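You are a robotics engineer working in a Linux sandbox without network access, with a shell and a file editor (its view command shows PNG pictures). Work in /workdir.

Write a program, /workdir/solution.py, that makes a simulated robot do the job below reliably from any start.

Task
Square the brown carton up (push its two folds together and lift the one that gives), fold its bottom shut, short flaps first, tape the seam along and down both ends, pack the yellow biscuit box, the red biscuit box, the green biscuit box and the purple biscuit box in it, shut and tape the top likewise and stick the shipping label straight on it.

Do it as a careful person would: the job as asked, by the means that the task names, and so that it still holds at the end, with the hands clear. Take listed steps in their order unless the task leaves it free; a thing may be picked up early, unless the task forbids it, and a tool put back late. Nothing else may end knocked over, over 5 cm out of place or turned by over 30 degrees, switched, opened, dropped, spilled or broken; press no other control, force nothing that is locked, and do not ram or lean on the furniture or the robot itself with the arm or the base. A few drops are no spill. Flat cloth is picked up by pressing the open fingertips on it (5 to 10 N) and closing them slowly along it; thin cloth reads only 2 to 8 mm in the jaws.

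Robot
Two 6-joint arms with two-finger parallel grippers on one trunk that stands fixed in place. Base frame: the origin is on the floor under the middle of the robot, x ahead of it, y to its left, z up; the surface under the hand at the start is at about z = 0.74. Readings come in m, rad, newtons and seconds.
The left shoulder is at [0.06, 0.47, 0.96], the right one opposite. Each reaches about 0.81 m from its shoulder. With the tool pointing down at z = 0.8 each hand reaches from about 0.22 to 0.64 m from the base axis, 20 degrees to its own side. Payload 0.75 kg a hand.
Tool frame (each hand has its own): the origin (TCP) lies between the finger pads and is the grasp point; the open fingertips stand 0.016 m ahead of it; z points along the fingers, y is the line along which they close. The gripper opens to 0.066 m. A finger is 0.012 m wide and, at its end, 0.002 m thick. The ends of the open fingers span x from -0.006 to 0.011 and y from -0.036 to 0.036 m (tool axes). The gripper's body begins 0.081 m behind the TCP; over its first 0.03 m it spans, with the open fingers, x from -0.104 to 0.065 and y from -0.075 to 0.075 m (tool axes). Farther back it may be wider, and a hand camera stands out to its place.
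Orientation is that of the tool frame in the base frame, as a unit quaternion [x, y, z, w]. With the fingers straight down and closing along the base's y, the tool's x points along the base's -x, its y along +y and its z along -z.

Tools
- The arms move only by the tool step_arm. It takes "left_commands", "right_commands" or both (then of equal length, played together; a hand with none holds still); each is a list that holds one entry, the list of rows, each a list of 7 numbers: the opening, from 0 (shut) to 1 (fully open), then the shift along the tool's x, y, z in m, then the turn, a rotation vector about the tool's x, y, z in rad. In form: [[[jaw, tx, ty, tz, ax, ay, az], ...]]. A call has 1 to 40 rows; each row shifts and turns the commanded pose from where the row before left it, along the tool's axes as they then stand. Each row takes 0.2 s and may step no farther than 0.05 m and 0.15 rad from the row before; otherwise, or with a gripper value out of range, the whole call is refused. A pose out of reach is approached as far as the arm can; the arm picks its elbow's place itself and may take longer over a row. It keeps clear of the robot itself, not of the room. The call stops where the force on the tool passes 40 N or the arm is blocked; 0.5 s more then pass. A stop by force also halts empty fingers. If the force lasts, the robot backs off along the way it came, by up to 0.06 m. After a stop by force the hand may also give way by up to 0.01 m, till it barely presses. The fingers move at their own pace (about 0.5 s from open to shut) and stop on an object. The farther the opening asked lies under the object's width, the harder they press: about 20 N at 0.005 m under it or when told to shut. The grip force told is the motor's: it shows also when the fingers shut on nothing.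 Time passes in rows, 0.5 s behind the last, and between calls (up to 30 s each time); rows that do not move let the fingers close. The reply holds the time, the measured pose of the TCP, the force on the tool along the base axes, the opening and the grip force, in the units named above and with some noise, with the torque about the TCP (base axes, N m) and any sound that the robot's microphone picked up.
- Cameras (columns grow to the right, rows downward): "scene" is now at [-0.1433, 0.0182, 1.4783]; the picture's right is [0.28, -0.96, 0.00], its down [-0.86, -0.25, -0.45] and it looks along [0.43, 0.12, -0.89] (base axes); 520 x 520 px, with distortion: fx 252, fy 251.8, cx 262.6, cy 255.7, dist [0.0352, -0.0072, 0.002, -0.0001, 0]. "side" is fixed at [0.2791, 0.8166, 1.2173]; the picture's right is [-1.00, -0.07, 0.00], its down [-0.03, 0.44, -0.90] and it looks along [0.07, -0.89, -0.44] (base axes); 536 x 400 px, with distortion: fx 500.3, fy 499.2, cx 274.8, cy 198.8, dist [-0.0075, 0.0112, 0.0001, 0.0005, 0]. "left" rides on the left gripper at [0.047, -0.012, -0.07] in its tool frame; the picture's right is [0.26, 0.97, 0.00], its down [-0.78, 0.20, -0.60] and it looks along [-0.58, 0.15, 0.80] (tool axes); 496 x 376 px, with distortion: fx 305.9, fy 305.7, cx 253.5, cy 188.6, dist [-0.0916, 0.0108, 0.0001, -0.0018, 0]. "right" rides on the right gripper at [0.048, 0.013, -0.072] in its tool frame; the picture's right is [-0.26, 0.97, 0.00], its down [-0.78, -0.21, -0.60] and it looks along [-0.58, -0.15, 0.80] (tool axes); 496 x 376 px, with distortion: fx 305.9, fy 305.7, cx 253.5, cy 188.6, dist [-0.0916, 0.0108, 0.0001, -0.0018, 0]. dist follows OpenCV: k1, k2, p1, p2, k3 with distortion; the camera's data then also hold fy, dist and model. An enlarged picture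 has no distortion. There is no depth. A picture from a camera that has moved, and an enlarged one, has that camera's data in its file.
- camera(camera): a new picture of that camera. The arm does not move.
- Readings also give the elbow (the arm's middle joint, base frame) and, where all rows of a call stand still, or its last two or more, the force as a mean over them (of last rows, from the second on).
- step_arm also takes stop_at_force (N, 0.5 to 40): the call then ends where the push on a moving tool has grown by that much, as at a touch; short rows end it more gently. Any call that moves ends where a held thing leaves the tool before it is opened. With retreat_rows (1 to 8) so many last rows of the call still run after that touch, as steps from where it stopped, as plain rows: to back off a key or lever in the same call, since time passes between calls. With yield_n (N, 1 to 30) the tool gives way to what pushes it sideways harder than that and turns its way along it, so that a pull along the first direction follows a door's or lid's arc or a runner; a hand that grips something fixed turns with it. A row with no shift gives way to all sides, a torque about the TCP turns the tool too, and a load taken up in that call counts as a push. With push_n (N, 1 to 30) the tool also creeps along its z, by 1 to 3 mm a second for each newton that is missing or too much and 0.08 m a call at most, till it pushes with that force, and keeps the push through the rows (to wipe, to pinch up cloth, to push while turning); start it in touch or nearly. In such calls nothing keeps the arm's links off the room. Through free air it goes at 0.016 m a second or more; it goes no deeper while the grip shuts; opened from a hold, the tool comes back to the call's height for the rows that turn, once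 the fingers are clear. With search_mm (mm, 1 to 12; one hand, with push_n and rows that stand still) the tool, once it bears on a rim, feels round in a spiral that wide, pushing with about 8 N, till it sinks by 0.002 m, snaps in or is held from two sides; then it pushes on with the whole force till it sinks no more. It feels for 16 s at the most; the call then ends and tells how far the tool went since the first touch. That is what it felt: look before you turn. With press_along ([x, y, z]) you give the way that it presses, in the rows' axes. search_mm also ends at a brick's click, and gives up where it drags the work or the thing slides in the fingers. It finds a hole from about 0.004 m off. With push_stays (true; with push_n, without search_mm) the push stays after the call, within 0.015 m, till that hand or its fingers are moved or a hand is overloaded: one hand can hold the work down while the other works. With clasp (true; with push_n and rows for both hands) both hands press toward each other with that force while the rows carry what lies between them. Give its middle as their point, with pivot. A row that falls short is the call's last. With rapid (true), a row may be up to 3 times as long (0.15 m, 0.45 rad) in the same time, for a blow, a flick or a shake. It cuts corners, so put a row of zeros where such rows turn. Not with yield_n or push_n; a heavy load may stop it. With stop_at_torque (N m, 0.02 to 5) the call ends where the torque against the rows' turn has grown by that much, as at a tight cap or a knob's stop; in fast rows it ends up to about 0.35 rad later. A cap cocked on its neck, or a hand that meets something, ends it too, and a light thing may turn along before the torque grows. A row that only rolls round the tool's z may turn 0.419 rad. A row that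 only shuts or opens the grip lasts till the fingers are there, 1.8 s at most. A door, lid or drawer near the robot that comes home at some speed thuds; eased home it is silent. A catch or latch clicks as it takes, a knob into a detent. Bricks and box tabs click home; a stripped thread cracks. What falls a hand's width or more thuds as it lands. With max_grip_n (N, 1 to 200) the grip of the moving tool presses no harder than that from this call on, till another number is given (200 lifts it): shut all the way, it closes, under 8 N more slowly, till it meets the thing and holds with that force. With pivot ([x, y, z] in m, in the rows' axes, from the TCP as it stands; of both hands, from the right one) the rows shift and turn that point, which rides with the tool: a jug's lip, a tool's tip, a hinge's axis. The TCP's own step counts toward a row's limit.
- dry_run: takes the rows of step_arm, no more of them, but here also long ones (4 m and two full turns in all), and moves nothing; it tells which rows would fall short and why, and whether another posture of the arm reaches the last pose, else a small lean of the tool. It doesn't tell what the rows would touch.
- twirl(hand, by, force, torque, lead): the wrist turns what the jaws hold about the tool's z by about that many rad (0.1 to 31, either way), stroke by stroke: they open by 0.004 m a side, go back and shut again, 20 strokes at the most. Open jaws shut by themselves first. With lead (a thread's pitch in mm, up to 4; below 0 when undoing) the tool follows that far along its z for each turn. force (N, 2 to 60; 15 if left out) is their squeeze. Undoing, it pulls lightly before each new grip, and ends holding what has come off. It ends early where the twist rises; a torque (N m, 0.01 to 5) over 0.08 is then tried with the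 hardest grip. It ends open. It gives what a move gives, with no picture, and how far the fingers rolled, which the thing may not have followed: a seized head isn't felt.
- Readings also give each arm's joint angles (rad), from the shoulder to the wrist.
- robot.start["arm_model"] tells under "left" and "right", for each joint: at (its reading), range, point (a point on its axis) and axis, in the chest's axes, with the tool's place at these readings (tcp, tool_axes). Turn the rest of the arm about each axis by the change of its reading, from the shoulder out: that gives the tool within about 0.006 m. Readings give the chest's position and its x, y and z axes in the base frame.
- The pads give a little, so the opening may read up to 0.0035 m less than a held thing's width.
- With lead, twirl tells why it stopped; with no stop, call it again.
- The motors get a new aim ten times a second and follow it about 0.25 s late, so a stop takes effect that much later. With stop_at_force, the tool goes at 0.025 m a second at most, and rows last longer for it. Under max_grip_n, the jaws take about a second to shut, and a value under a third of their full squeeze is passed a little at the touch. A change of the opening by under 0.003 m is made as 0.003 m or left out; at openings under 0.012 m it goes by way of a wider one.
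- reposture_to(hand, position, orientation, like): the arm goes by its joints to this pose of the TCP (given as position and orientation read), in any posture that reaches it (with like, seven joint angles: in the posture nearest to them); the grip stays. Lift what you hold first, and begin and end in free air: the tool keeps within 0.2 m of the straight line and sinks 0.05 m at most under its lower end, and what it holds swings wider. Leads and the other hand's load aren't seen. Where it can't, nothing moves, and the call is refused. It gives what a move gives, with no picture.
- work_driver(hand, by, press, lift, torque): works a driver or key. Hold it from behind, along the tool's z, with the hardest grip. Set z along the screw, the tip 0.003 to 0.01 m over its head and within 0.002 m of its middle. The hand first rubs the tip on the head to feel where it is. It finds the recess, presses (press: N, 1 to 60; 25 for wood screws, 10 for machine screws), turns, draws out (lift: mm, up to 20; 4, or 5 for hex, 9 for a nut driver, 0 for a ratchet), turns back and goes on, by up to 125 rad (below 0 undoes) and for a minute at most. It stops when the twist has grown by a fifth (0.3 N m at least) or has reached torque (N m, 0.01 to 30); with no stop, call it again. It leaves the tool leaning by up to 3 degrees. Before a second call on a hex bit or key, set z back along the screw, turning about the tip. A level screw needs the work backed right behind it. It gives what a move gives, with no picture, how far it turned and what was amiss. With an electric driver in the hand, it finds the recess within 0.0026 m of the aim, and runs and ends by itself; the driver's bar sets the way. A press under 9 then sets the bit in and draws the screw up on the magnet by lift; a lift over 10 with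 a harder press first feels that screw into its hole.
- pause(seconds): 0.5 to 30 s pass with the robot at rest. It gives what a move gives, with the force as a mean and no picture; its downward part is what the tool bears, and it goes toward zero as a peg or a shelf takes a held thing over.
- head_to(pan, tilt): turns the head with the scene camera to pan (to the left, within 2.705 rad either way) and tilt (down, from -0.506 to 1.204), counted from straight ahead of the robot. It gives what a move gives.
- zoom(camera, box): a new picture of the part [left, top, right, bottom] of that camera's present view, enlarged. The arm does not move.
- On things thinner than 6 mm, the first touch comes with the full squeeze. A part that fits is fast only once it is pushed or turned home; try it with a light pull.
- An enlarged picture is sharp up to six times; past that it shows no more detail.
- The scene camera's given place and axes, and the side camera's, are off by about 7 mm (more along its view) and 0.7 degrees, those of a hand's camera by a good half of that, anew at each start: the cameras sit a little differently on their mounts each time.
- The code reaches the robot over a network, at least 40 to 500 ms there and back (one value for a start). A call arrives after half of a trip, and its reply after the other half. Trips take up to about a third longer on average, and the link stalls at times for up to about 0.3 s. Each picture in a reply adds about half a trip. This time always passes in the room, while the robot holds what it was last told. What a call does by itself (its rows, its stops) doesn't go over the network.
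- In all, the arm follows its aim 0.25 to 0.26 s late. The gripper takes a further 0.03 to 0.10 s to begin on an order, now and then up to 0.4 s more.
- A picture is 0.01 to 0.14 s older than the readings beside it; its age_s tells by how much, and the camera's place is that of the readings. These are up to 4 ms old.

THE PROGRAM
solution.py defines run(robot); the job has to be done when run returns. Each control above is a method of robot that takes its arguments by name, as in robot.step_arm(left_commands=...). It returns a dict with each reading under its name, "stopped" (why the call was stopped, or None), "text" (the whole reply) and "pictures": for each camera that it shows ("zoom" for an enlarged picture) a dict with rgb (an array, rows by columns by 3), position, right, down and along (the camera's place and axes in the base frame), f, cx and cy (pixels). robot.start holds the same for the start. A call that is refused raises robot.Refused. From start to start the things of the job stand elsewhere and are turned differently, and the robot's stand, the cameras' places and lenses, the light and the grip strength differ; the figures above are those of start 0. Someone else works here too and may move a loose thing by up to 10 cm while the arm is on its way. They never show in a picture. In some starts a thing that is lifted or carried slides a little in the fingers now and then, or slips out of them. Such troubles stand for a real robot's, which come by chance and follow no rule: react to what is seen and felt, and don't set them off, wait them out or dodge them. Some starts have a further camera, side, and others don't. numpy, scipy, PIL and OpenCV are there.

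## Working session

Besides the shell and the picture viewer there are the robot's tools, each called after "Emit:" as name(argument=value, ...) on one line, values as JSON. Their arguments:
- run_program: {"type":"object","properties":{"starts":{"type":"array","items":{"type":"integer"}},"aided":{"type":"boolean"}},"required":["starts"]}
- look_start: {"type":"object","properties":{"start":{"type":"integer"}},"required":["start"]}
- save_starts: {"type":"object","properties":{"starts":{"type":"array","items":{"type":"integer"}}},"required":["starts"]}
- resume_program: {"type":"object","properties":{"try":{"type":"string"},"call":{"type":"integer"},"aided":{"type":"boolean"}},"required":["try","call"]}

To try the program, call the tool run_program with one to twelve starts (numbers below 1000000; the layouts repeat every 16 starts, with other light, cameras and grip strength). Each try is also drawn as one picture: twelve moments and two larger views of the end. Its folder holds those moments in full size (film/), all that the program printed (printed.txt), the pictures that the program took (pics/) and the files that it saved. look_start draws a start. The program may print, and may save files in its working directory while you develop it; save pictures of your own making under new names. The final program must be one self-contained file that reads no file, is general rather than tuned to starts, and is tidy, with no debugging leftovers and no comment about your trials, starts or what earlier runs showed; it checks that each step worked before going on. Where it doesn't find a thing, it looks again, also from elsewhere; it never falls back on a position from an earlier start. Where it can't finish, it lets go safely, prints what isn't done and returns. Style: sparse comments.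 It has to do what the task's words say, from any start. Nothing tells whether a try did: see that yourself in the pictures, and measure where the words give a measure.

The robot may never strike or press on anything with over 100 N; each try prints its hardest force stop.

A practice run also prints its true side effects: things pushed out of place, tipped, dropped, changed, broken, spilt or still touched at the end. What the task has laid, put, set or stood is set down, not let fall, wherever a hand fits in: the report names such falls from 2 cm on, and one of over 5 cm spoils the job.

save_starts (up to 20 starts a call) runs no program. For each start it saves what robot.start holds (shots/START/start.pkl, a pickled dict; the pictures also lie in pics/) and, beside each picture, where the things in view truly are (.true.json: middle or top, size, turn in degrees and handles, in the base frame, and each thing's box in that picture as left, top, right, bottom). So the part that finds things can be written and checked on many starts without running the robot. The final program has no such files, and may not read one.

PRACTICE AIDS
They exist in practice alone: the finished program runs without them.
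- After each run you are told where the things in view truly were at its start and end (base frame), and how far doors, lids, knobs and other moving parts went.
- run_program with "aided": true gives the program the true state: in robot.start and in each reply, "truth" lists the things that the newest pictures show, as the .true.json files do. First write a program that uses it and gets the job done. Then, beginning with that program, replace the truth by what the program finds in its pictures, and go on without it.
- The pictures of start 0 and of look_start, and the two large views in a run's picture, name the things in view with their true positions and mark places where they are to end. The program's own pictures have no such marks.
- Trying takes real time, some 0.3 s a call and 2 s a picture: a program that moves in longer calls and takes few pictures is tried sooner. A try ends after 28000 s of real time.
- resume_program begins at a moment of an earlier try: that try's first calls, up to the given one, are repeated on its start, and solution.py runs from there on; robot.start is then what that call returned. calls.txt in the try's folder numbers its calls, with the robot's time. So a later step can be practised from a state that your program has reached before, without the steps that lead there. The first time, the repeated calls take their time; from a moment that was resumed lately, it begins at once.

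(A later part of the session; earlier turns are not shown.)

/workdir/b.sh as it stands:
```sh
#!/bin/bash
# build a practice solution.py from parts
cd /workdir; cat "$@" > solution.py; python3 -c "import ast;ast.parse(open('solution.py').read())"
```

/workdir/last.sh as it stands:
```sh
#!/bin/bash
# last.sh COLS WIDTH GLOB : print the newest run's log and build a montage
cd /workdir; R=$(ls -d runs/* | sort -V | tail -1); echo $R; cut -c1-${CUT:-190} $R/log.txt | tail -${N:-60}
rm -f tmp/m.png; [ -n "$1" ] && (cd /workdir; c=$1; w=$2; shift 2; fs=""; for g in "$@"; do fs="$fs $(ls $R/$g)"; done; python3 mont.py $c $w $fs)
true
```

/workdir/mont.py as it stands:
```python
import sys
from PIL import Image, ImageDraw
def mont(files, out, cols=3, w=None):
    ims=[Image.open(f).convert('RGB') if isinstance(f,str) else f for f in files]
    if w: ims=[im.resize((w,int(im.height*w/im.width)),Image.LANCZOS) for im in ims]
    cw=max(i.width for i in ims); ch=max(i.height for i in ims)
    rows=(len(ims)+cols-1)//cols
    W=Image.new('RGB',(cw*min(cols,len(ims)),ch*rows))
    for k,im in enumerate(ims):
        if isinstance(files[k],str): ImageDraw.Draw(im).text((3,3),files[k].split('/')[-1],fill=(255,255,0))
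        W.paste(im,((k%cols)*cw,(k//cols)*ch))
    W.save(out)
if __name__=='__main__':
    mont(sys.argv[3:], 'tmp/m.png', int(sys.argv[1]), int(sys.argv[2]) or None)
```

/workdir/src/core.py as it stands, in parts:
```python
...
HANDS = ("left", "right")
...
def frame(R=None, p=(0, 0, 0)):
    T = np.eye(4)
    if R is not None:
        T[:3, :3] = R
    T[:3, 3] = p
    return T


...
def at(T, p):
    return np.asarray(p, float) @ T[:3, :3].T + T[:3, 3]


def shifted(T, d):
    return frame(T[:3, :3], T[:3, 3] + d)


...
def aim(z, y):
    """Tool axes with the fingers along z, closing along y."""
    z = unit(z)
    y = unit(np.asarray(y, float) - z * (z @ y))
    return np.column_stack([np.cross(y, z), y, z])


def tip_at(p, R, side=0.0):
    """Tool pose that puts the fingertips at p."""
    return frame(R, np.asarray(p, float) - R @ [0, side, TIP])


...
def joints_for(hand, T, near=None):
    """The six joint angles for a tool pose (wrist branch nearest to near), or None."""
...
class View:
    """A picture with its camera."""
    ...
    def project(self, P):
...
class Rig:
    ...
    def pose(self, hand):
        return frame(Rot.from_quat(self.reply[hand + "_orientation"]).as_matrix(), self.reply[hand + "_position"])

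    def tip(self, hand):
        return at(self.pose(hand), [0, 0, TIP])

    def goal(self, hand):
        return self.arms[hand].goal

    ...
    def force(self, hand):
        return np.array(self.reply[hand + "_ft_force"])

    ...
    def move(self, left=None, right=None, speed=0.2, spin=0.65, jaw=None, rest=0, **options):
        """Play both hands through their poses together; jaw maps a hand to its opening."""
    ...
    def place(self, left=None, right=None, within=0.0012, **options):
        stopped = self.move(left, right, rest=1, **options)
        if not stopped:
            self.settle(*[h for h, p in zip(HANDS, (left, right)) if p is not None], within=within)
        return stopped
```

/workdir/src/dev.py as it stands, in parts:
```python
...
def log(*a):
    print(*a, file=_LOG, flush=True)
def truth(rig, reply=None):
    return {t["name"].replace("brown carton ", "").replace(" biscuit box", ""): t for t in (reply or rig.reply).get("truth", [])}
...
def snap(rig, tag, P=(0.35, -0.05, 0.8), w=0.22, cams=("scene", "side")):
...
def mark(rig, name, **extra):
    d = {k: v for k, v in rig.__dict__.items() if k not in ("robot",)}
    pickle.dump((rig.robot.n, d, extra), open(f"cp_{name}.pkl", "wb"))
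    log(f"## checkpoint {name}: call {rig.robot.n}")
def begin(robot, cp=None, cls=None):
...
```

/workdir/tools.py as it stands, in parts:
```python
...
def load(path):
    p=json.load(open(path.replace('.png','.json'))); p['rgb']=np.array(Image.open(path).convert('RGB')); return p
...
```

View /workdir/start0/pics/000_scene.png

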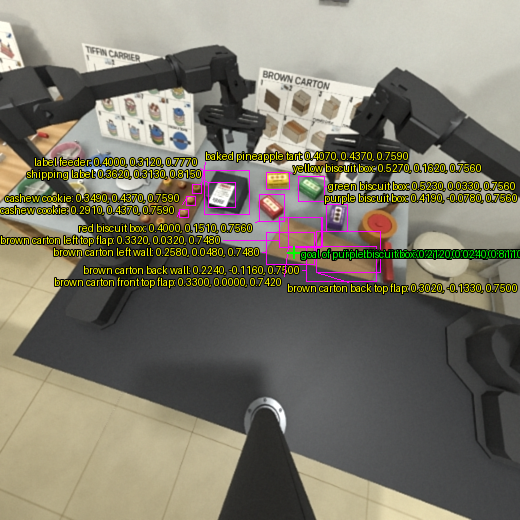

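View /workdir/start0/pics/000_side.png

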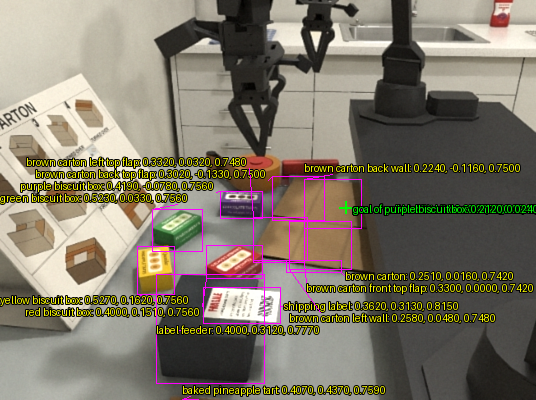

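```bash
cd /workdir && ls runs runs/0*3 | head -100; cat shots/3/pics/000_scene.true.json | head -c 6000
```

```text
runs:
002_start3
003_start3
004_start3
005_start4
006_start3
007_start3
008_start3
009_start3
010_start3
011_start3

runs/002_start3:
calls.txt
film
film.png
pics
printed.txt
solution.py

runs/003_start3:
calls.txt
film
film.png
log.txt
pics
printed.txt
s00_above_scene.png
s00_above_side.png
s01_down_left.png
s01_down_right.png
s01_down_scene.png
s01_down_side.png
s02_push_scene.png
s02_push_side.png
s03_th20_scene.png
s03_th20_side.png
s04_th60_scene.png
s04_th60_side.png
s05_th90_scene.png
s05_th90_side.png
s06_rel_scene.png
s06_rel_side.png
solution.py

runs/004_start3:
calls.txt
cp_down.pkl
film
film.png
log.txt
pics
printed.txt
s00_down_side.png
s01_down_scene.png
s02_end_scene.png
s02_end_side.png
solution.py

runs/006_start3:
calls.txt
cp_lift.pkl
cp_press.pkl
film
film.png
log.txt
pics
printed.txt
s00_press_left.png
s00_press_scene.png
s00_press_side.png
s01_lift_scene.png
s01_lift_side.png
solution.py

runs/007_start3:
calls.txt
cp_lift.pkl
cp_shut.pkl
film
film.png
log.txt
pics
printed.txt
rec.pkl
s00_shut_right.png
s00_shut_side.png
s01_lift_right.png
s01_lift_side.png
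solution.py

runs/008_start3:
calls.txt
cp_shut.pkl
film
film.png
log.txt
pics
printed.txt
solution.py
{"time_s": 0.0, "things": [{"name": "brown carton", "centre": [0.33, 0.002, 0.742], "size": [0.2, 0.091, 0.004], "yaw": -90.0, "tilt": 0, "foot_top_z": [0.74, 0.743]}, {"name": "yellow biscuit box", "centre": [0.529, 0.051, 0.756], "size": [0.08, 0.05, 0.033], "yaw": -179.0, "tilt": 0, "foot_top_z": [0.74, 0.773], "box": [227, 248, 238, 265]}, {"name": "brown carton inside", "top": [0.29, 0.002, 0.811], "size": [0.188, 0.123], "yaw": -90.0}, {"name": "red biscuit box", "centre": [0.515, -0.021, 0.756], "size": [0.08, 0.05, 0.033], "yaw": -1.0, "tilt": 0, "foot_top_z": [0.74, 0.773], "box": [241, 249, 253, 265]}, {"name": "green biscuit box", "centre": [0.515, -0.105, 0.756], "size": [0.08, 0.05, 0.033], "yaw": 1.0, "tilt": 0, "foot_top_z": [0.74, 0.773], "box": [258, 246, 270, 264]}, {"name": "purple biscuit box", "centre": [0.541, -0.204, 0.756], "size": [0.08, 0.05, 0.033], "yaw": 139.0, "tilt": 0, "foot_top_z": [0.74, 0.773], "box": [274, 241, 289, 258]}, {"name": "shipping label", "centre": [0.433, 0.2, 0.815], "size": [0.06, 0.09, 0.0], "yaw": -90.0, "tilt": 0, "foot_top_z": [0.814, 0.816], "box": [190, 259, 206, 277]}, {"name": "brown carton back wall", "centre": [0.33, -0.132, 0.75], "moves": "turns", "axis": [-1.0, 0.0, 0.0], "pivot": [0.33, -0.232, 0.748], "now": 178.0, "shut_open": [90.0, 0.0], "box": [252, 275, 301, 298]}, {"name": "brown carton right wall", "centre": [0.33, -0.165, 0.744], "moves": "turns", "axis": [-1.0, 0.0, 0.0], "pivot": [0.33, -0.098, 0.743], "now": 2.0, "shut_open": [90.0, 0.0]}, {"name": "brown carton back bottom flap", "centre": [0.25, -0.132, 0.75], "handles": [[0.224, -0.165, 0.75]], "moves": "turns", "axis": [0.0, -1.0, 0.0], "pivot":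 [0.284, -0.132, 0.75], "now": 0.0, "shut_open": [90.0, 0.0], "box": [255, 292, 304, 313]}, {"name": "brown carton back top flap", "centre": [0.41, -0.132, 0.75], "handles": [[0.436, -0.132, 0.75]], "moves": "turns", "axis": [0.0, 1.0, 0.0], "pivot": [0.376, -0.132, 0.75], "now": 0.0, "shut_open": [90.0, 0.0], "box": [252, 264, 294, 280]}, {"name": "brown carton right bottom flap", "centre": [0.254, -0.165, 0.744], "handles": [[0.228, -0.144, 0.743]], "moves": "turns", "axis": [0.0, 1.0, -0.03], "pivot": [0.288, -0.165, 0.744], "now": -0.0, "shut_open": [90.0, 0.0]}, {"name": "brown carton right top flap", "centre": [0.406, -0.165, 0.744], "handles": [[0.432, -0.165, 0.744]], "moves": "turns", "axis": [0.0, -1.0, 0.03], "pivot": [0.372, -0.165, 0.744], "now": -0.0, "shut_open": [90.0, 0.0]}, {"name": "brown carton left bottom flap", "centre": [0.254, 0.035, 0.748], "handles": [[0.228, 0.014, 0.749]], "moves": "turns", "axis": [0.0, -1.0, 0.03], "pivot": [0.288, 0.035, 0.748], "now": 0.0, "shut_open": [90.0, 0.0], "box": [224, 297, 255, 318]}, {"name": "brown carton front bottom flap", "centre": [0.25, 0.002, 0.742], "handles": [[0.224, 0.035, 0.742]], "moves": "turns", "axis": [0.0, 1.0, 0.0], "pivot": [0.284, 0.002, 0.742], "now": 0.0, "shut_open": [90.0, 0.0], "box": [225, 298, 257, 318]}, {"name": "red tape gun", "centre": [0.383, -0.327, 0.769], "size": [0.307, 0.125, 0.058], "yaw": 0.0, "tilt": 0, "foot_top_z": [0.74, 0.798], "handles": [[0.29, -0.344, 0.769]], "box": [298, 241, 333, 299]}]}
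```

```bash
cd /workdir && cut -c1-230 runs/004_start3/log.txt | head -50; echo; cut -c1-200 runs/005_start4/log.txt | head -70
```

```text
## checkpoint down: call 9
0 0 d0.006 t=9.8 l tip [0.321  0.1046 0.7412] err mm [1.  1.6 2.2] deg [ 0.   0.2 -0.2] F [-4.6  7.8  2.4] o 0.0659 0.2 
0 0 d0.006 t=9.8 r tip [ 0.3231 -0.2368  0.7412] err mm [ 3.  -3.9  2.2] deg [ 0.4 -0.2 -0.6] F [-4.2 -6.9  6.6] o 0.0659 0.1 
 carton ([0.33, 0.001, 0.742], -90.0, 0) {'left_wall': 2.0, 'right_wall': 2.0, 'left_b': 0.0, 'right_b': -0.0, 'back_wall': 178.0, 'left_t': 0.0, 'right_t': -0.0, 'front_b': 0.0}
0 0 d0.012 t=10.8 l tip [0.3224 0.1041 0.7413] err mm [2.5 6.9 2.3] deg [0.7 0.4 0. ] F [-6.4 13.5  7.7] o 0.0659 0.0 
0 0 d0.012 t=10.8 r tip [ 0.3234 -0.2365  0.7413] err mm [ 3.4 -9.4  2.3] deg [-0.3  0.2 -0.4] F [ -6.3 -12.6   8. ] o 0.0655 0.1 
 carton ([0.331, 0.0, 0.742], -90.0, 0) {'left_wall': 2.0, 'right_wall': 2.0, 'left_b': -0.0, 'right_b': -0.0, 'back_wall': 178.0, 'left_t': 0.0, 'right_t': -0.0, 'front_b': 0.0}
0 0 d0.02 t=12.0 l tip [0.3242 0.1041 0.7409] err mm [ 4.4 14.6  1.9] deg [ 1.7  0.7 -0.2] F [-8.8 22.2 12.2] o 0.0659 0.0 
0 0 d0.02 t=12.0 r tip [ 0.3238 -0.2366  0.7417] err mm [  4.  -17.3   2.7] deg [-1.2  0.6 -0.3] F [ -8.1 -20.   13.9] o 0.0651 0.2 
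 carton ([0.332, 0.0, 0.742], -90.0, 0) {'left_wall': 2.0, 'right_wall': 2.0, 'left_b': -0.1, 'right_b': -0.0, 'back_wall': 178.0, 'left_t': 0.0, 'right_t': -0.0, 'front_b': 0.0}
z0.76 carton ([0.332, -0.001, 0.745], -91.0, 2) {'left_wall': 2.0, 'right_wall': 2.0, 'left_b': -0.1, 'right_b': -0.0, 'back_wall': 178.0, 'left_t': 0.0, 'right_t': -0.0, 'front_b': 0.1}
z0.78 carton ([0.332, -0.001, 0.751], -91.0, 5) {'left_wall': 2.0, 'right_wall': 2.0, 'left_b': 0.2, 'right_b': -0.0, 'back_wall': 178.0, 'left_t': 0.0, 'right_t': -0.0, 'front_b': 0.1}
 t=16.4 l tip [0.3248 0.1034 0.7414] err mm [4.8 2.3 2.4] deg [0.4 0.1 0.1] F [ 3.  -1.7  7.2] o 0.0659 0.1 
 t=16.4 r tip [ 0.3221 -0.2362  0.7769] err mm [ 2.2 -5.  -3.1] deg [-0.8  0.5 -0.4] F [ 6.   1.5 -3.1] o 0.0659 0.0 
light carton ([0.332, -0.001, 0.753], -91.0, 6) {'left_wall': 2.0, 'right_wall': 2.0, 'left_b': 0.2, 'right_b': -0.0, 'back_wall': 178.0, 'left_t': 0.0, 'right_t': -0.0, 'front_b': 0.1}
-10 -10 d0.006 t=22.6 l tip [0.3211 0.1041 0.741 ] err mm [1.1 1.2 2. ] deg [-0.4 -0.2 -0. ] F [-4.5  7.7  2.5] o 0.0659 0.1 
-10 -10 d0.006 t=22.6 r tip [ 0.3273 -0.2364  0.7488] err mm [ 7.2 -3.5  9.8] deg [ 0.2 -0.5 -0.7] F [ -6.7 -10.3  16.4] o 0.0651 0.1 
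 carton ([0.339, -0.008, 0.745], -91.0, 2) {'right_wall': 2.0, 'left_wall': 2.0, 'left_b': 0.2, 'right_b': 0.1, 'back_wall': 178.0, 'right_t': 0.1, 'back_b': 0.1, 'front_b': 0.2}
-10 -10 d0.012 t=23.6 l tip [0.3219 0.1032 0.741 ] err mm [2.  6.  1.9] deg [0.6 0.4 0. ] F [-5.9 13.3  4.7] o 0.0659 0.1 
-10 -10 d0.012 t=23.6 r tip [ 0.3278 -0.2356  0.7491] err mm [ 7.8 -8.5 10. ] deg [-0.6 -0.3 -1.4] F [ -8.7 -14.5  22.6] o 0.0647 0.0 
 carton ([0.34, -0.007, 0.745], -91.0, 2) {'right_wall': 2.0, 'left_wall': 2.0, 'left_b': 0.3, 'right_b': 0.1, 'back_wall': 178.0, 'right_t': 0.1, 'front_b': 0.1, 'back_b': 0.1}
-10 -10 d0.02 t=24.8 l tip [0.3221 0.1032 0.7407] err mm [ 2.3 13.8  1.6] deg [1.7 0.8 0.1] F [-9.7 20.6  9.5] o 0.0659 0.0 
-10 -10 d0.02 t=24.8 r tip [ 0.3284 -0.2353  0.7492] err mm [  8.5 -16.   10.1] deg [-1.1  0.  -2.4] F [-10.9 -19.8  25.1] o 0.0647 0.1 
 carton ([0.34, -0.007, 0.745], -91.0, 2) {'right_wall': 2.0, 'left_wall': 2.0, 'left_b': 0.4, 'right_b': 0.1, 'back_wall': 178.0, 'right_t': 0.1, 'front_b': -0.0, 'back_b': 0.1}
z0.76 carton ([0.341, -0.017, 0.742], -91.0, 0) {'right_wall': 2.0, 'left_wall': 2.0, 'right_b': 0.1, 'back_wall': 178.0, 'left_b': 0.5, 'back_b': 0.1, 'right_t': 0.2, 'front_b': -0.1, 'left_t': 0.0}
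z0.78 carton ([0.341, -0.017, 0.742], -91.0, 0) {'right_wall': 2.0, 'left_wall': 2.0, 'right_b': 0.1, 'back_wall': 178.0, 'left_b': 0.5, 'back_b': 0.1, 'right_t': 0.2, 'front_b': -0.1, 'left_t': 0.0}
 t=29.2 l tip [0.3199 0.0933 0.7399] err mm [-0.2 -7.5  0.9] deg [-0.7 -0.2 -0.4] F [  5.9 -10.1  -1.2] o 0.0659 0.1 
 t=29.2 r tip [ 0.3196 -0.2271  0.7781] err mm [-0.3  3.9 -2. ] deg [-0.2  0.5  0. ] F [ 4.6  7.8 -4.2] o 0.0659 0.1 
light carton ([0.341, -0.017, 0.742], -91.0, 0) {'right_wall': 2.0, 'left_wall': 2.0, 'right_b': 0.1, 'left_b': 0.5, 'back_wall': 178.0, 'back_b': 0.1, 'right_t': 0.2, 'front_b': -0.1, 'left_t': 0.0}
-10 10 d0.006 t=35.5 l tip [0.3216 0.1042 0.7418] err mm [1.6 1.3 2.8] deg [-0.3  0.1 -0.1] F [-4.4  9.   3.3] o 0.0659 0.2 
-10 10 d0.006 t=35.5 r tip [ 0.3247 -0.2339  0.7497] err mm [ 4.6 -1.1 10.6] deg [ 1.  -0.4 -0.3] F [ -9.  -11.4  22. ] o 0.0659 0.1 
 carton ([0.343, -0.024, 0.745], -90.0, 2) {'right_wall': 2.0, 'right_b': 0.1, 'back_wall': 178.0, 'left_wall': 2.0, 'left_b': 0.4, 'back_b': 0.3, 'right_t': 0.2, 'back_t': 0.1}
-10 10 d0.012 t=36.5 l tip [0.3219 0.0978 0.7421] err mm [1.9 0.9 3.1] deg [-0.3  0.1 -0.1] F [-4.9  8.1  2.6] o 0.0659 0.1 
-10 10 d0.012 t=36.5 r tip [ 0.327  -0.229   0.7499] err mm [ 6.8 -2.3 10.8] deg [ 1.  -0.6 -0.5] F [ -7.5 -12.6  23.3] o 0.0659 0.0 
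 carton ([0.346, -0.019, 0.745], -91.0, 2) {'right_wall': 2.0, 'right_b': 0.2, 'left_wall': 2.0, 'back_wall': 178.0, 'left_b': 0.4, 'back_b': 0.3, 'right_t': 0.2, 'front_b': -0.0}
-10 10 d0.02 t=37.7 l tip [0.3222 0.094  0.7417] err mm [2.3 5.  2.6] deg [0.1 0.4 0.1] F [-6.3 11.6  5.3] o 0.0659 0.2 
-10 10 d0.02 t=37.7 r tip [ 0.3284 -0.2251  0.7499] err mm [ 8.2 -6.3 10.8] deg [ 0.6 -0.5 -0.5] F [ -6.7 -15.4  23. ] o 0.0659 0.2 
 carton ([0.348, -0.015, 0.745], -91.0, 2) {'right_wall': 2.0, 'left_wall': 2.0, 'right_b': 0.2, 'back_wall': 178.0, 'left_b': 0.4, 'back_b': 0.3, 'right_t': 0.2, 'front_b': -0.0}
z0.76 carton ([0.348, -0.016, 0.742], -91.0, 0) {'right_wall': 2.0, 'right_b': 0.1, 'left_wall': 2.0, 'back_wall': 178.0, 'left_b': 0.5, 'back_b': 0.3, 'right_t': 0.2, 'front_b': -0.1, 'left_t': 0.0}
z0.78 carton ([0.348, -0.016, 0.742], -91.0, 0) {'right_wall': 2.0, 'left_wall': 2.0, 'right_b': 0.1, 'left_b': 0.5, 'back_wall': 178.0, 'back_b': 0.3, 'front_b': -0.1, 'right_t': 0.2, 'left_t': 0.0}
 t=42.1 l tip [0.3194 0.0945 0.7401] err mm [-0.7 -6.3  1.1] deg [-0.7 -0.1 -0.4] F [  5.8 -10.3  -0.9] o 0.0659 0.0 
 t=42.1 r tip [ 0.3194 -0.2276  0.7774] err mm [-0.5  3.4 -2.6] deg [0.1 0.5 0.4] F [ 4.8  5.  -4.2] o 0.0659 0.0 
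light carton ([0.348, -0.016, 0.742], -91.0, 0) {'right_wall': 2.0, 'left_wall': 2.0, 'left_b': 0.5, 'right_b': 0.1, 'back_wall': 178.0, 'back_b': 0.3, 'front_b': -0.1, 'right_t': 0.2}
10 -10 d0.006 t=48.5 l tip [0.3206 0.1039 0.7415] err mm [0.6 0.9 2.4] deg [-0.1  0.1 -0. ] F [-4.   5.9  2.5] o 0.0659 0.0 
10 -10 d0.006 t=48.5 r tip [ 0.3272 -0.237   0.7498] err mm [ 7.  -4.1 10.8] deg [ 0.4 -0.7 -0.7] F [ -6.9 -10.8  20.6] o 0.0651 0.1 
 carton ([0.349, -0.027, 0.745], -90.0, 2) {'right_wall': 2.0, 'right_b': 0.1, 'back_wall': 178.0, 'back_b': 0.4, 'left_wall': 2.0, 'right_t': 0.2, 'left_b': 0.4, 'back_t': 0.1}
10 -10 d0.012 t=49.5 l tip [0.3211 0.0972 0.7421] err mm [1.1 0.2 3. ] deg [-0.2  0.2 -0. ] F [-4.2  6.1  2.3] o 0.0659 0.1 
10 -10 d0.012 t=49.5 r tip [ 0.3289 -0.2319  0.7495] err mm [ 8.7 -5.  10.5] deg [ 0.3 -0.8 -0.5] F [ -4.9 -11.7  19.7] o 0.0651 0.0 
 carton ([0.349, -0.022, 0.745], -90.0, 2) {'right_wall': 2.0, 'right_b': 0.1, 'back_wall': 178.0, 'left_wall': 2.0, 'back_b': 0.4, 'left_b': 0.4, 'right_t': 0.2, 'back_t': 0.1}
10 -10 d0.02 t=50.7 l tip [0.3203 0.0893 0.7415] err mm [0.3 0.3 2.5] deg [-0.1  0.1 -0.1] F [-4.1  7.3  3.3] o 0.0659 0.1 

-5 10 0.746 d0.006 zl 0.7419 zr 0.7472 Fy 15.7 -4.9 tilt 0 [0.381, -0.05, 0.742] wall [2.0]
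-5 10 0.746 d0.016 zl 0.7416 zr 0.7469 Fy 24.8 -11.2 tilt 0 [0.383, -0.051, 0.742] wall [2.0]
-5 10 0.746 d0.026 zl 0.7418 zr 0.7465 Fy -1.0 -1.1 tilt 0 [0.385, -0.053, 0.742] wall [2.0]
   l dz0.015 zl 0.7438 zr 0.7452 Fy 7.6 -19.1 tilt 1 [0.386, -0.053, 0.743] wall [2.0]
   l dz0.03 zl 0.7478 zr 0.7444 Fy -1.3 -16.7 tilt 2 [0.386, -0.052, 0.745] wall [2.0]
   l dz0.05 zl 0.7660 zr 0.7446 Fy 11.4 -14.5 tilt 5 [0.385, -0.05, 0.758] wall [2.0]
8 15 0.744 d0.006 zl 0.7421 zr 0.7452 Fy 12.1 -5.8 tilt 0 [0.382, -0.053, 0.742] wall [2.0]
8 15 0.744 d0.016 zl 0.7417 zr 0.7450 Fy 19.0 -14.0 tilt 0 [0.386, -0.055, 0.742] wall [2.0]
8 15 0.744 d0.026 zl 0.7419 zr 0.7448 Fy 24.7 -21.2 tilt 0 [0.389, -0.056, 0.742] wall [2.0]
   r dz0.015 zl 0.7419 zr 0.7493 Fy 23.6 -14.6 tilt 1 [0.388, -0.056, 0.743] wall [2.0]
   r dz0.03 zl 0.7419 zr 0.7632 Fy 22.0 -15.0 tilt 3 [0.388, -0.056, 0.747] wall [2.0]
   r dz0.05 zl 0.7420 zr 0.7840 Fy 22.7 -12.0 tilt 7 [0.388, -0.056, 0.753] wall [2.0]
8 15 0.746 d0.006 zl 0.7421 zr 0.7463 Fy 10.8 -5.5 tilt 0 [0.384, -0.054, 0.742] wall [2.0]
8 15 0.746 d0.016 zl 0.7414 zr 0.7455 Fy 19.8 -13.4 tilt 0 [0.386, -0.056, 0.742] wall [2.0]
8 15 0.746 d0.026 zl 0.7416 zr 0.7452 Fy 28.3 -21.6 tilt 0 [0.391, -0.057, 0.742] wall [2.0]
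   r dz0.015 zl 0.7417 zr 0.7517 Fy 23.5 -14.8 tilt 1 [0.391, -0.058, 0.743] wall [2.0]
   r dz0.03 zl 0.7417 zr 0.7661 Fy 22.3 -14.1 tilt 3 [0.391, -0.059, 0.748] wall [2.0]
   r dz0.05 zl 0.7417 zr 0.7855 Fy 21.2 -14.0 tilt 7 [0.39, -0.059, 0.754] wall [2.0]
8 15 0.742 d0.006 zl 0.7421 zr 0.7448 Fy 10.2 -12.0 tilt 0 [0.383, -0.058, 0.742] wall [2.0]
8 15 0.742 d0.016 zl 0.7417 zr 0.7448 Fy 16.2 -15.8 tilt 0 [0.385, -0.061, 0.742] wall [2.0]
8 15 0.742 d0.026 zl 0.7415 zr 0.7444 Fy 27.4 -20.8 tilt 0 [0.389, -0.061, 0.742] wall [2.0]
   r dz0.015 zl 0.7416 zr 0.7460 Fy 22.5 -15.6 tilt 0 [0.388, -0.062, 0.742] wall [2.0]
   r dz0.03 zl 0.7416 zr 0.7616 Fy 22.4 -16.0 tilt 3 [0.388, -0.063, 0.747] wall [2.0]
   r dz0.05 zl 0.7416 zr 0.7819 Fy 22.0 -14.3 tilt 6 [0.388, -0.063, 0.753] wall [2.0]
-5 15 0.745 d0.006 zl 0.7420 zr 0.7452 Fy 15.5 -6.7 tilt 0 [0.385, -0.061, 0.742] wall [2.0]
-5 15 0.745 d0.016 zl 0.7421 zr 0.7447 Fy 22.5 -11.9 tilt 0 [0.389, -0.063, 0.742] wall [2.0]
-5 15 0.745 d0.026 zl 0.7421 zr 0.7445 Fy -7.1 -0.5 tilt 0 [0.392, -0.065, 0.742] wall [2.0]
   r dz0.015 zl 0.7419 zr 0.7518 Fy 14.0 -14.8 tilt 1 [0.392, -0.065, 0.744] wall [2.0]
   r dz0.03 zl 0.7418 zr 0.7664 Fy 15.4 -13.3 tilt 4 [0.392, -0.065, 0.748] wall [2.0]
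   r dz0.05 zl 0.7418 zr 0.7865 Fy 16.0 -13.2 tilt 7 [0.392, -0.065, 0.754] wall [2.0]
## checkpoint end: call 66
```

```bash
cd /workdir && cat > src/exp.py <<'EOF'
def short(rig, tag):
    t = truth(rig); c = t.get("brown carton", {})
    log(tag, *[rig.tip(h) for h in HANDS], rig.force("left"), rig.force("right"), c.get("centre"), c.get("yaw"), c.get("tilt"), "wall", [t[k]["now"] for k in ("right wall", "left wall") if k in t][:1], {k[0]+k.split()[1][0]: v["now"] for k, v in t.items() if k.endswith("flap") and abs(v["now"]) > 1})
def run(robot):
    rig, _ = begin(robot)
    rig.reply = rig.robot.head_to(pan=-0.08, tilt=0.95)
    rig.reply = rig.robot.camera(camera="scene")
    RL = aim([0, -0.36, -1], [0, 1, 0]); RR = aim([0, 0.35, -1], [-1, 0, 0])
    rig.place(tip_at([0.466, 0.0, 0.79], RL), tip_at([0.33, -0.256, 0.79], RR), jaw={"left": 0.0, "right": 0.3})
    rig.move(tip_at([0.466, 0.0, 0.736], RL), tip_at([0.33, -0.256, 0.738], RR), speed=0.04, rest=1); short(rig, "down")
    z0 = rig.tip("left")[2]
    rig.place(tip_at([0.466, 0.0, z0 + 0.006], RL), speed=0.03, within=0.0008); short(rig, "hover")
    rig.place(tip_at([0.442, 0.0, z0 + 0.006], RL), speed=0.02); short(rig, "push")
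    rig.move(tip_at([0.442, 0.0, z0 - 0.008], RL), speed=0.02, rest=1); short(rig, "press")
    snap(rig, "press", P=(0.44, 0, 0.75), w=0.08, cams=("left", "side", "scene"))
    mark(rig, "press")
    for y, z in ((-0.235, 0.741), (-0.229, 0.742), (-0.225, 0.755), (-0.222, 0.77), (-0.214, 0.785), (-0.2, 0.8)):
        rig.move(right=tip_at([0.33, y, z], RR), speed=0.03, rest=1); short(rig, f"{y} {z}")
    snap(rig, "lift", w=0.25)
    mark(rig, "lift")
EOF
./b.sh src/core.py src/dev.py src/exp.py
```

```text
(no output)
```

Emit:
run_program(starts=[3], aided=true)

```text
start 3: the program ran to its end; ended at 29 s after 27 calls; force stops 0; side effects: parcel front top is still touched; picture: runs/012_start3/film.png
truly, at the start (base frame, m): brown carton middle [0.33, 0.002, 0.742], turned -90.0 degrees; yellow biscuit box middle [0.529, 0.051, 0.756], turned -179.0 degrees; brown carton inside top [0.29, 0.002, 0.811], turned -90.0 degrees; red biscuit box middle [0.515, -0.021, 0.756], turned -1.0 degrees; green biscuit box middle [0.515, -0.105, 0.756], turned 1.0 degrees; purple biscuit box middle [0.541, -0.204, 0.756], turned 139.0 degrees; shipping label middle [0.433, 0.2, 0.815], turned -90.0 degrees; brown carton back wall middle [0.33, -0.132, 0.75], turned to 178.0 degrees (shut 90.0, open 0.0); brown carton right wall middle [0.33, -0.165, 0.744], turned to 2.0 degrees (shut 90.0, open 0.0); brown carton back bottom flap middle [0.25, -0.132, 0.75], turned to 0.0 degrees (shut 90.0, open 0.0); brown carton back top flap middle [0.41, -0.132, 0.75], turned to 0.0 degrees (shut 90.0, open 0.0); brown carton right bottom flap middle [0.254, -0.165, 0.744], turned to -0.0 degrees (shut 90.0, open 0.0); brown carton right top flap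 middle [0.406, -0.165, 0.744], turned to -0.0 degrees (shut 90.0, open 0.0); brown carton left bottom flap middle [0.254, 0.035, 0.748], turned to 0.0 degrees (shut 90.0, open 0.0); brown carton front bottom flap middle [0.25, 0.002, 0.742], turned to 0.0 degrees (shut 90.0, open 0.0); red tape gun middle [0.383, -0.327, 0.769], turned 0.0 degrees
truly, at the end (base frame, m): yellow biscuit box middle [0.529, 0.051, 0.756], turned -179.0 degrees; brown carton inside top [0.285, 0.006, 0.811], turned -91.0 degrees; red biscuit box middle [0.518, -0.022, 0.756], turned -2.0 degrees; green biscuit box middle [0.515, -0.105, 0.756], turned 1.0 degrees; purple biscuit box middle [0.541, -0.204, 0.756], turned 139.0 degrees; shipping label middle [0.433, 0.2, 0.815], turned -90.0 degrees; brown carton front top flap middle [0.405, 0.004, 0.742], turned to -0.2 degrees (shut 90.0, open 0.0); brown carton left top flap middle [0.401, 0.036, 0.748], turned to 0.6 degrees (shut 90.0, open 0.0); brown carton right wall middle [0.321, -0.163, 0.744], turned to 2.0 degrees (shut 90.0, open 0.0); brown carton back wall middle [0.322, -0.13, 0.75], turned to 178.0 degrees (shut 90.0, open 0.0); brown carton right top flap middle [0.397, -0.164, 0.744], turned to -0.0 degrees (shut 90.0, open 0.0); brown carton right bottom flap middle [0.245, -0.161, 0.744], turned to -0.0 degrees (shut 90.0, open 0.0); brown carton back top flap middle [0.402, -0.131, 0.75], turned to 0.0 degrees (shut 90.0, open 0.0); brown carton left wall middle [0.325, 0.038, 0.748], turned to 2.0 degrees (shut 90.0, open 0.0); brown carton back bottom flap middle [0.242, -0.128, 0.75], turned to 0.0 degrees (shut 90.0, open 0.0); red tape gun middle [0.386, -0.326, 0.769], turned -1.0 degrees
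truly, parts that move: brown carton back wall turns from 90 (shut) to 0 (open) degrees: 178 at the start, 177.9 to 178 on the way, 178 at the end; brown carton right wall turns from 90 (shut) to 0 (open) degrees: 2 at the start, 2 to 2.1 on the way, 2 at the end; brown carton back bottom flap turns from 90 (shut) to 0 (open) degrees: 0 at the start, 0 to 0 on the way, 0 at the end; brown carton back top flap turns from 90 (shut) to 0 (open) degrees: 0 at the start, 0 to 0 on the way, 0 at the end; brown carton right bottom flap turns from 90 (shut) to 0 (open) degrees: -0 at the start, -0 to -0 on the way, -0 at the end; brown carton right top flap turns from 90 (shut) to 0 (open) degrees: -0 at the start, -0 to -0 on the way, -0 at the end; brown carton left bottom flap turns from 90 (shut) to 0 (open) degrees: 0 at the start, 0 to 0 on the way, 0 at the end; brown carton front bottom flap turns from 90 (shut) to 0 (open) degrees: 0 at the start, 0 to 0 on the way, 0 at the end
```

```bash
cd /workdir && N=40 ./last.sh 3 500 's0*'
```

```text
runs/012_start3
down [ 0.4655 -0.0003  0.7389] [ 0.3298 -0.2566  0.7427] [-5.5  4.6  3.5] [-12.2  -9.5  24.3] [0.33, 0.002, 0.742] -90.0 0 wall [2.0] {}
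hover [0.4662 0.0001 0.7454] [ 0.3301 -0.2566  0.7427] [-0.8  1.8  0.5] [-11.9  -8.7  24.2] [0.33, 0.002, 0.742] -90.0 0 wall [2.0] {}
push [ 0.442  -0.0006  0.7454] [ 0.3303 -0.2566  0.7427] [ 7.6 -6.  -5.7] [-12.4  -9.1  25.2] [0.323, 0.002, 0.742] -88.0 0 wall [2.0] {}
press [ 0.4429 -0.0025  0.7397] [ 0.3305 -0.2562  0.7425] [-8.4  8.5  7. ] [-12.2  -8.2  24. ] [0.323, 0.0, 0.742] -88.0 0 wall [2.0] {}
## checkpoint press: call 19
-0.235 0.741 [ 0.4435 -0.004   0.7396] [ 0.337  -0.2453  0.7431] [-4.6  6.3  7.9] [ -6.3 -19.4  21. ] [0.324, -0.001, 0.742] -88.0 0 wall [2.0] {}
-0.229 0.742 [ 0.4435 -0.0042  0.7396] [ 0.3368 -0.2356  0.7433] [-3.1  4.9  7.2] [ -4.4 -10.7  11. ] [0.324, -0.001, 0.742] -88.0 0 wall [2.0] {}
-0.225 0.755 [ 0.4453 -0.0035  0.7398] [ 0.3303 -0.2288  0.7552] [-3.6  4.7  6.3] [-0.8 -5.4 -6.6] [0.325, 0.005, 0.753] -91.0 6 wall [2.1] {}
-0.222 0.77 [ 0.4452 -0.0036  0.7397] [ 0.3304 -0.2205  0.7727] [-1.8  3.6  7.4] [ 0.4 -1.1 -6. ] [0.325, 0.005, 0.742] -91.0 0 wall [2.0] {}
-0.214 0.785 [ 0.4453 -0.0036  0.7397] [ 0.3299 -0.2133  0.7878] [-3.1  2.5  6.2] [-0.6 -1.8 -6.2] [0.325, 0.005, 0.742] -91.0 0 wall [2.0] {}
-0.2 0.8 [ 0.4453 -0.0036  0.7397] [ 0.3304 -0.2002  0.8017] [-2.4  3.7  6.4] [ 0.8 -2.  -6. ] [0.325, 0.005, 0.742] -91.0 0 wall [2.0] {}
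## checkpoint lift: call 27
```

View /workdir/tmp/m.png

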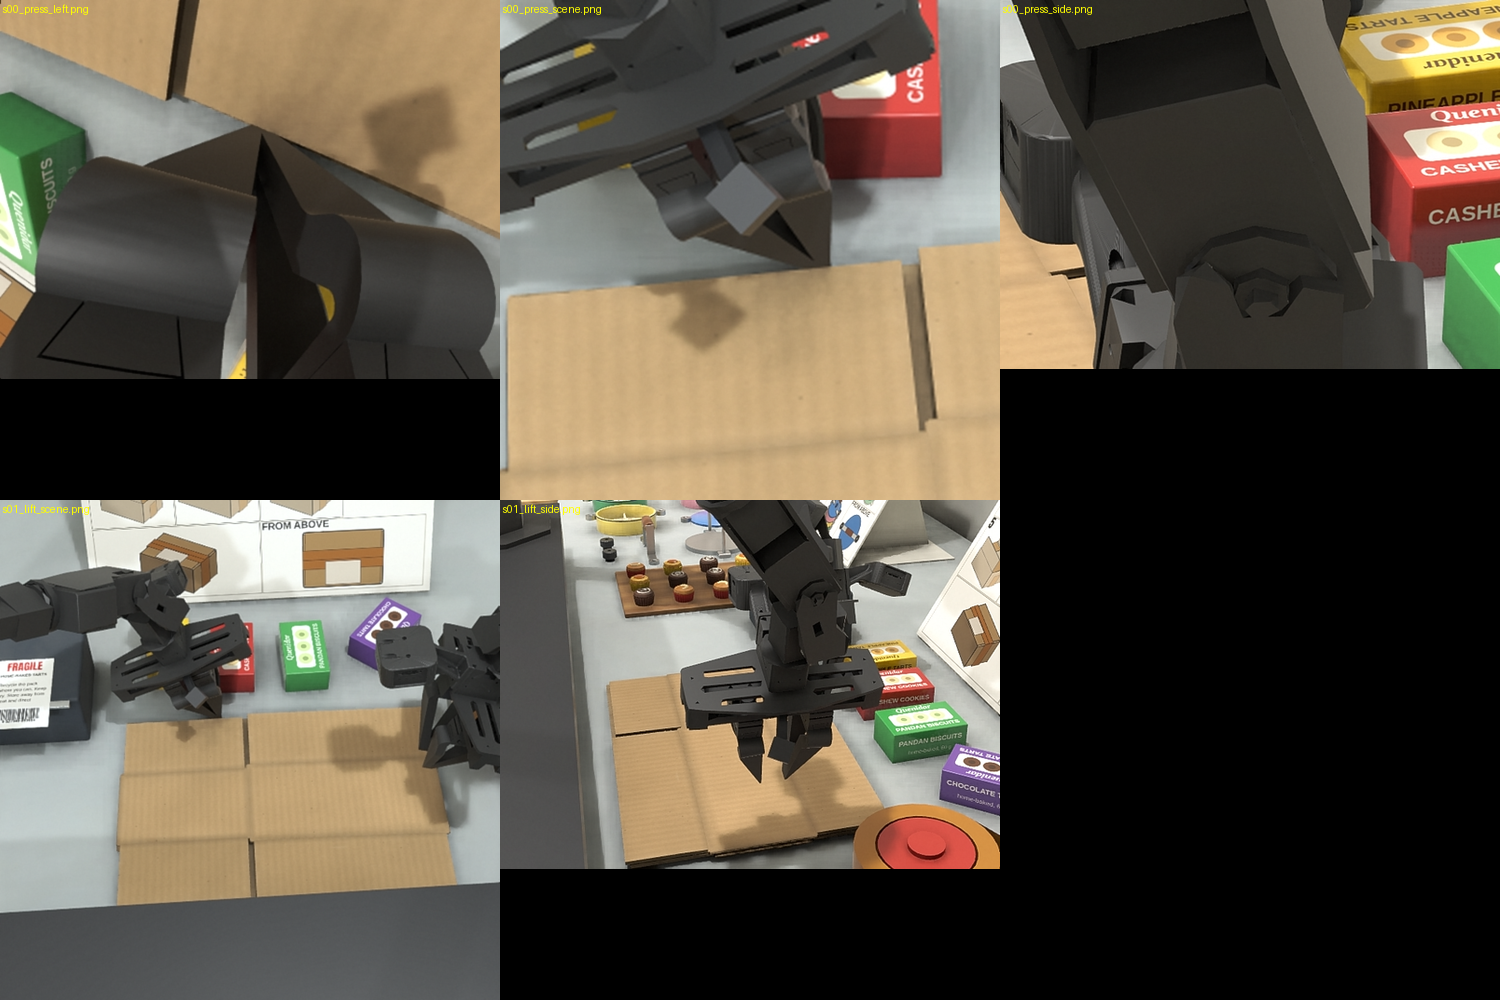

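```bash
cd /workdir
cat > src/exp.py <<'EOF'
def run(robot):
    rig, _ = begin(robot)
    rig.reply = rig.robot.head_to(pan=0.0, tilt=0.6)
    v = View(rig.robot.camera(camera="scene")["pictures"]["scene"])
    c, d = v.T[:3, 3], v.T[:3, 2]
    log(c, d)
    P = c + d * 0.55
    out = []
    up = -v.T[:3, 1]
    for tag, y, jaw in (("xz", d, 0.0), ("yz", up, 0.0), ("yzopen", up, 1.0)):
        T = frame(aim([0, 1, 0], y), P + [0, 0.07, 0])
        log(joints_for("right", T))
        rig.place(left=shifted(rig.goal("left"), [0, 0.15 * (tag == "xz"), 0]), right=T, jaw={"right": jaw})
        for w, ctr in ((0.2, at(T, [0, 0, -0.1])), (0.065, at(T, [0, 0, -0.03]))):
            uv = v.project(ctr); s = w * v.K[0, 0] / 0.55
            pic = rig.robot.zoom(camera="scene", box=[int(uv[0] - s), int(uv[1] - s), int(uv[0] + s), int(uv[1] + s)])["pictures"]["zoom"]
            out.append((tag, w, pic, rig.pose("right")))
    pickle.dump(out, open("grip.pkl", "wb"))
EOF
./b.sh src/core.py src/dev.py src/exp.py
```

```text
(no output)
```

Emit:
run_program(starts=[3])

```text
start 3: the program ran to its end; ended at 20 s after 19 calls; force stops 0; side effects: none; picture: runs/013_start3/film.png
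truly, at the start (base frame, m): brown carton middle [0.33, 0.002, 0.742], turned -90.0 degrees; yellow biscuit box middle [0.529, 0.051, 0.756], turned -179.0 degrees; brown carton inside top [0.29, 0.002, 0.811], turned -90.0 degrees; red biscuit box middle [0.515, -0.021, 0.756], turned -1.0 degrees; green biscuit box middle [0.515, -0.105, 0.756], turned 1.0 degrees; purple biscuit box middle [0.541, -0.204, 0.756], turned 139.0 degrees; shipping label middle [0.433, 0.2, 0.815], turned -90.0 degrees; brown carton back wall middle [0.33, -0.132, 0.75], turned to 178.0 degrees (shut 90.0, open 0.0); brown carton right wall middle [0.33, -0.165, 0.744], turned to 2.0 degrees (shut 90.0, open 0.0); brown carton back bottom flap middle [0.25, -0.132, 0.75], turned to 0.0 degrees (shut 90.0, open 0.0); brown carton back top flap middle [0.41, -0.132, 0.75], turned to 0.0 degrees (shut 90.0, open 0.0); brown carton right bottom flap middle [0.254, -0.165, 0.744], turned to -0.0 degrees (shut 90.0, open 0.0); brown carton right top flap middle [0.406, -0.165, 0.744], turned to -0.0 degrees (shut 90.0, open 0.0); brown carton left bottom flap middle [0.254, 0.035, 0.748], turned to 0.0 degrees (shut 90.0, open 0.0); brown carton front bottom flap middle [0.25, 0.002, 0.742], turned to 0.0 degrees (shut 90.0, open 0.0); red tape gun middle [0.383, -0.327, 0.769], turned 0.0 degrees
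truly, at the end (base frame, m): brown carton middle [0.33, 0.002, 0.742], turned -90.0 degrees; yellow biscuit box middle [0.529, 0.051, 0.756], turned -179.0 degrees; brown carton inside top [0.29, 0.002, 0.811], turned -90.0 degrees; red biscuit box middle [0.515, -0.021, 0.756], turned -1.0 degrees; green biscuit box middle [0.515, -0.105, 0.756], turned 1.0 degrees; purple biscuit box middle [0.541, -0.204, 0.756], turned 139.0 degrees; shipping label middle [0.433, 0.2, 0.815], turned -90.0 degrees; chocolate tart middle [0.283, 0.337, 0.759], turned -90.0 degrees; cashew cookie middle [0.341, 0.337, 0.759], turned 4.0 degrees; baked pineapple tart middle [0.283, 0.395, 0.759], turned 4.0 degrees; cashew cookie middle [0.399, 0.337, 0.759], turned 51.0 degrees; chocolate tart middle [0.341, 0.395, 0.759], turned -43.0 degrees; label feeder middle [0.471, 0.2, 0.777], turned -90.0 degrees; chocolate tart middle [0.399, 0.395, 0.759], turned 51.0 degrees; tart board middle [0.37, 0.395, 0.744], turned -90.0 degrees; baked pineapple tart middle [0.457, 0.337, 0.759], turned -43.0 degrees
truly, parts that move: brown carton back wall turns from 90 (shut) to 0 (open) degrees: 178 at the start, 178 to 178 on the way, 178 at the end; brown carton right wall turns from 90 (shut) to 0 (open) degrees: 2 at the start, 2 to 2 on the way, 2 at the end; brown carton back bottom flap turns from 90 (shut) to 0 (open) degrees: 0 at the start, 0 to 0 on the way, 0 at the end; brown carton back top flap turns from 90 (shut) to 0 (open) degrees: 0 at the start, 0 to 0 on the way, 0 at the end; brown carton right bottom flap turns from 90 (shut) to 0 (open) degrees: -0 at the start, -0 to -0 on the way, -0 at the end; brown carton right top flap turns from 90 (shut) to 0 (open) degrees: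 -0 at the start, -0 to -0 on the way, -0 at the end; brown carton left bottom flap turns from 90 (shut) to 0 (open) degrees: 0 at the start, 0 to 0 on the way, 0 at the end; brown carton front bottom flap turns from 90 (shut) to 0 (open) degrees: 0 at the start, 0 to 0 on the way, 0 at the end
```

```bash
cd /workdir && cat runs/013_start3/log.txt && cat > tmp/g.py <<'EOF'
import pickle, sys
exec(open('src/core.py').read())
out = pickle.load(open('runs/013_start3/grip.pkl','rb'))
ims=[]
for tag,w,pic,T in out:
    v=View(pic)
    n=560
    zs=np.linspace(-0.3,0.05,n) if w>0.1 else np.linspace(-0.1,0.03,n)
    h=(zs[-1]-zs[0])/2
    us=np.linspace(h,-h,n)
    Zg,Ug=np.meshgrid(zs,us)
    P=np.zeros((n,n,3)); P[...,2]=Zg; P[...,0 if tag=='xz' else 1]=Ug
    uv=v.project(at(T,P)).astype(np.float32)
    im=cv2.remap(pic['rgb'],uv[...,0],uv[...,1],cv2.INTER_CUBIC)
    im=(255*(im/255.)**0.6).astype(np.uint8)
    st=0.05 if w>0.1 else 0.01
    for z in np.arange(np.ceil(zs[0]/st),zs[-1]/st+.01)*st:
        x=int((z-zs[0])/(zs[-1]-zs[0])*(n-1)); im[::4,x]=(255,0,0) if abs(z)<1e-6 else (0,255,255); cv2.putText(im,f"{z*1000:.0f}",(x,12),0,0.35,(255,255,0))
    for u in np.arange(np.ceil(-h/st),h/st)*st:
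        y=int((h-u)/(2*h)*(n-1)); im[y,::4]=(255,0,0) if abs(u)<1e-6 else (0,255,255); cv2.putText(im,f"{u*1000:.0f}",(0,y),0,0.35,(255,255,0))
    ims.append(im)
cv2.imwrite('tmp/m.png',np.vstack([np.hstack(ims[0::2]),np.hstack(ims[1::2])])[...,::-1])
EOF
python3 tmp/g.py
```

```text
[-0.1119 -0.0001  1.5201] [ 0.8248 -0.0014 -0.5655]
[0.8781 0.285  1.359  1.6587 0.6959 2.0575]
[0.8781 0.285  1.359  1.6587 0.6959 0.4867]
[0.8781 0.285  1.359  1.6587 0.6959 0.4867]
```

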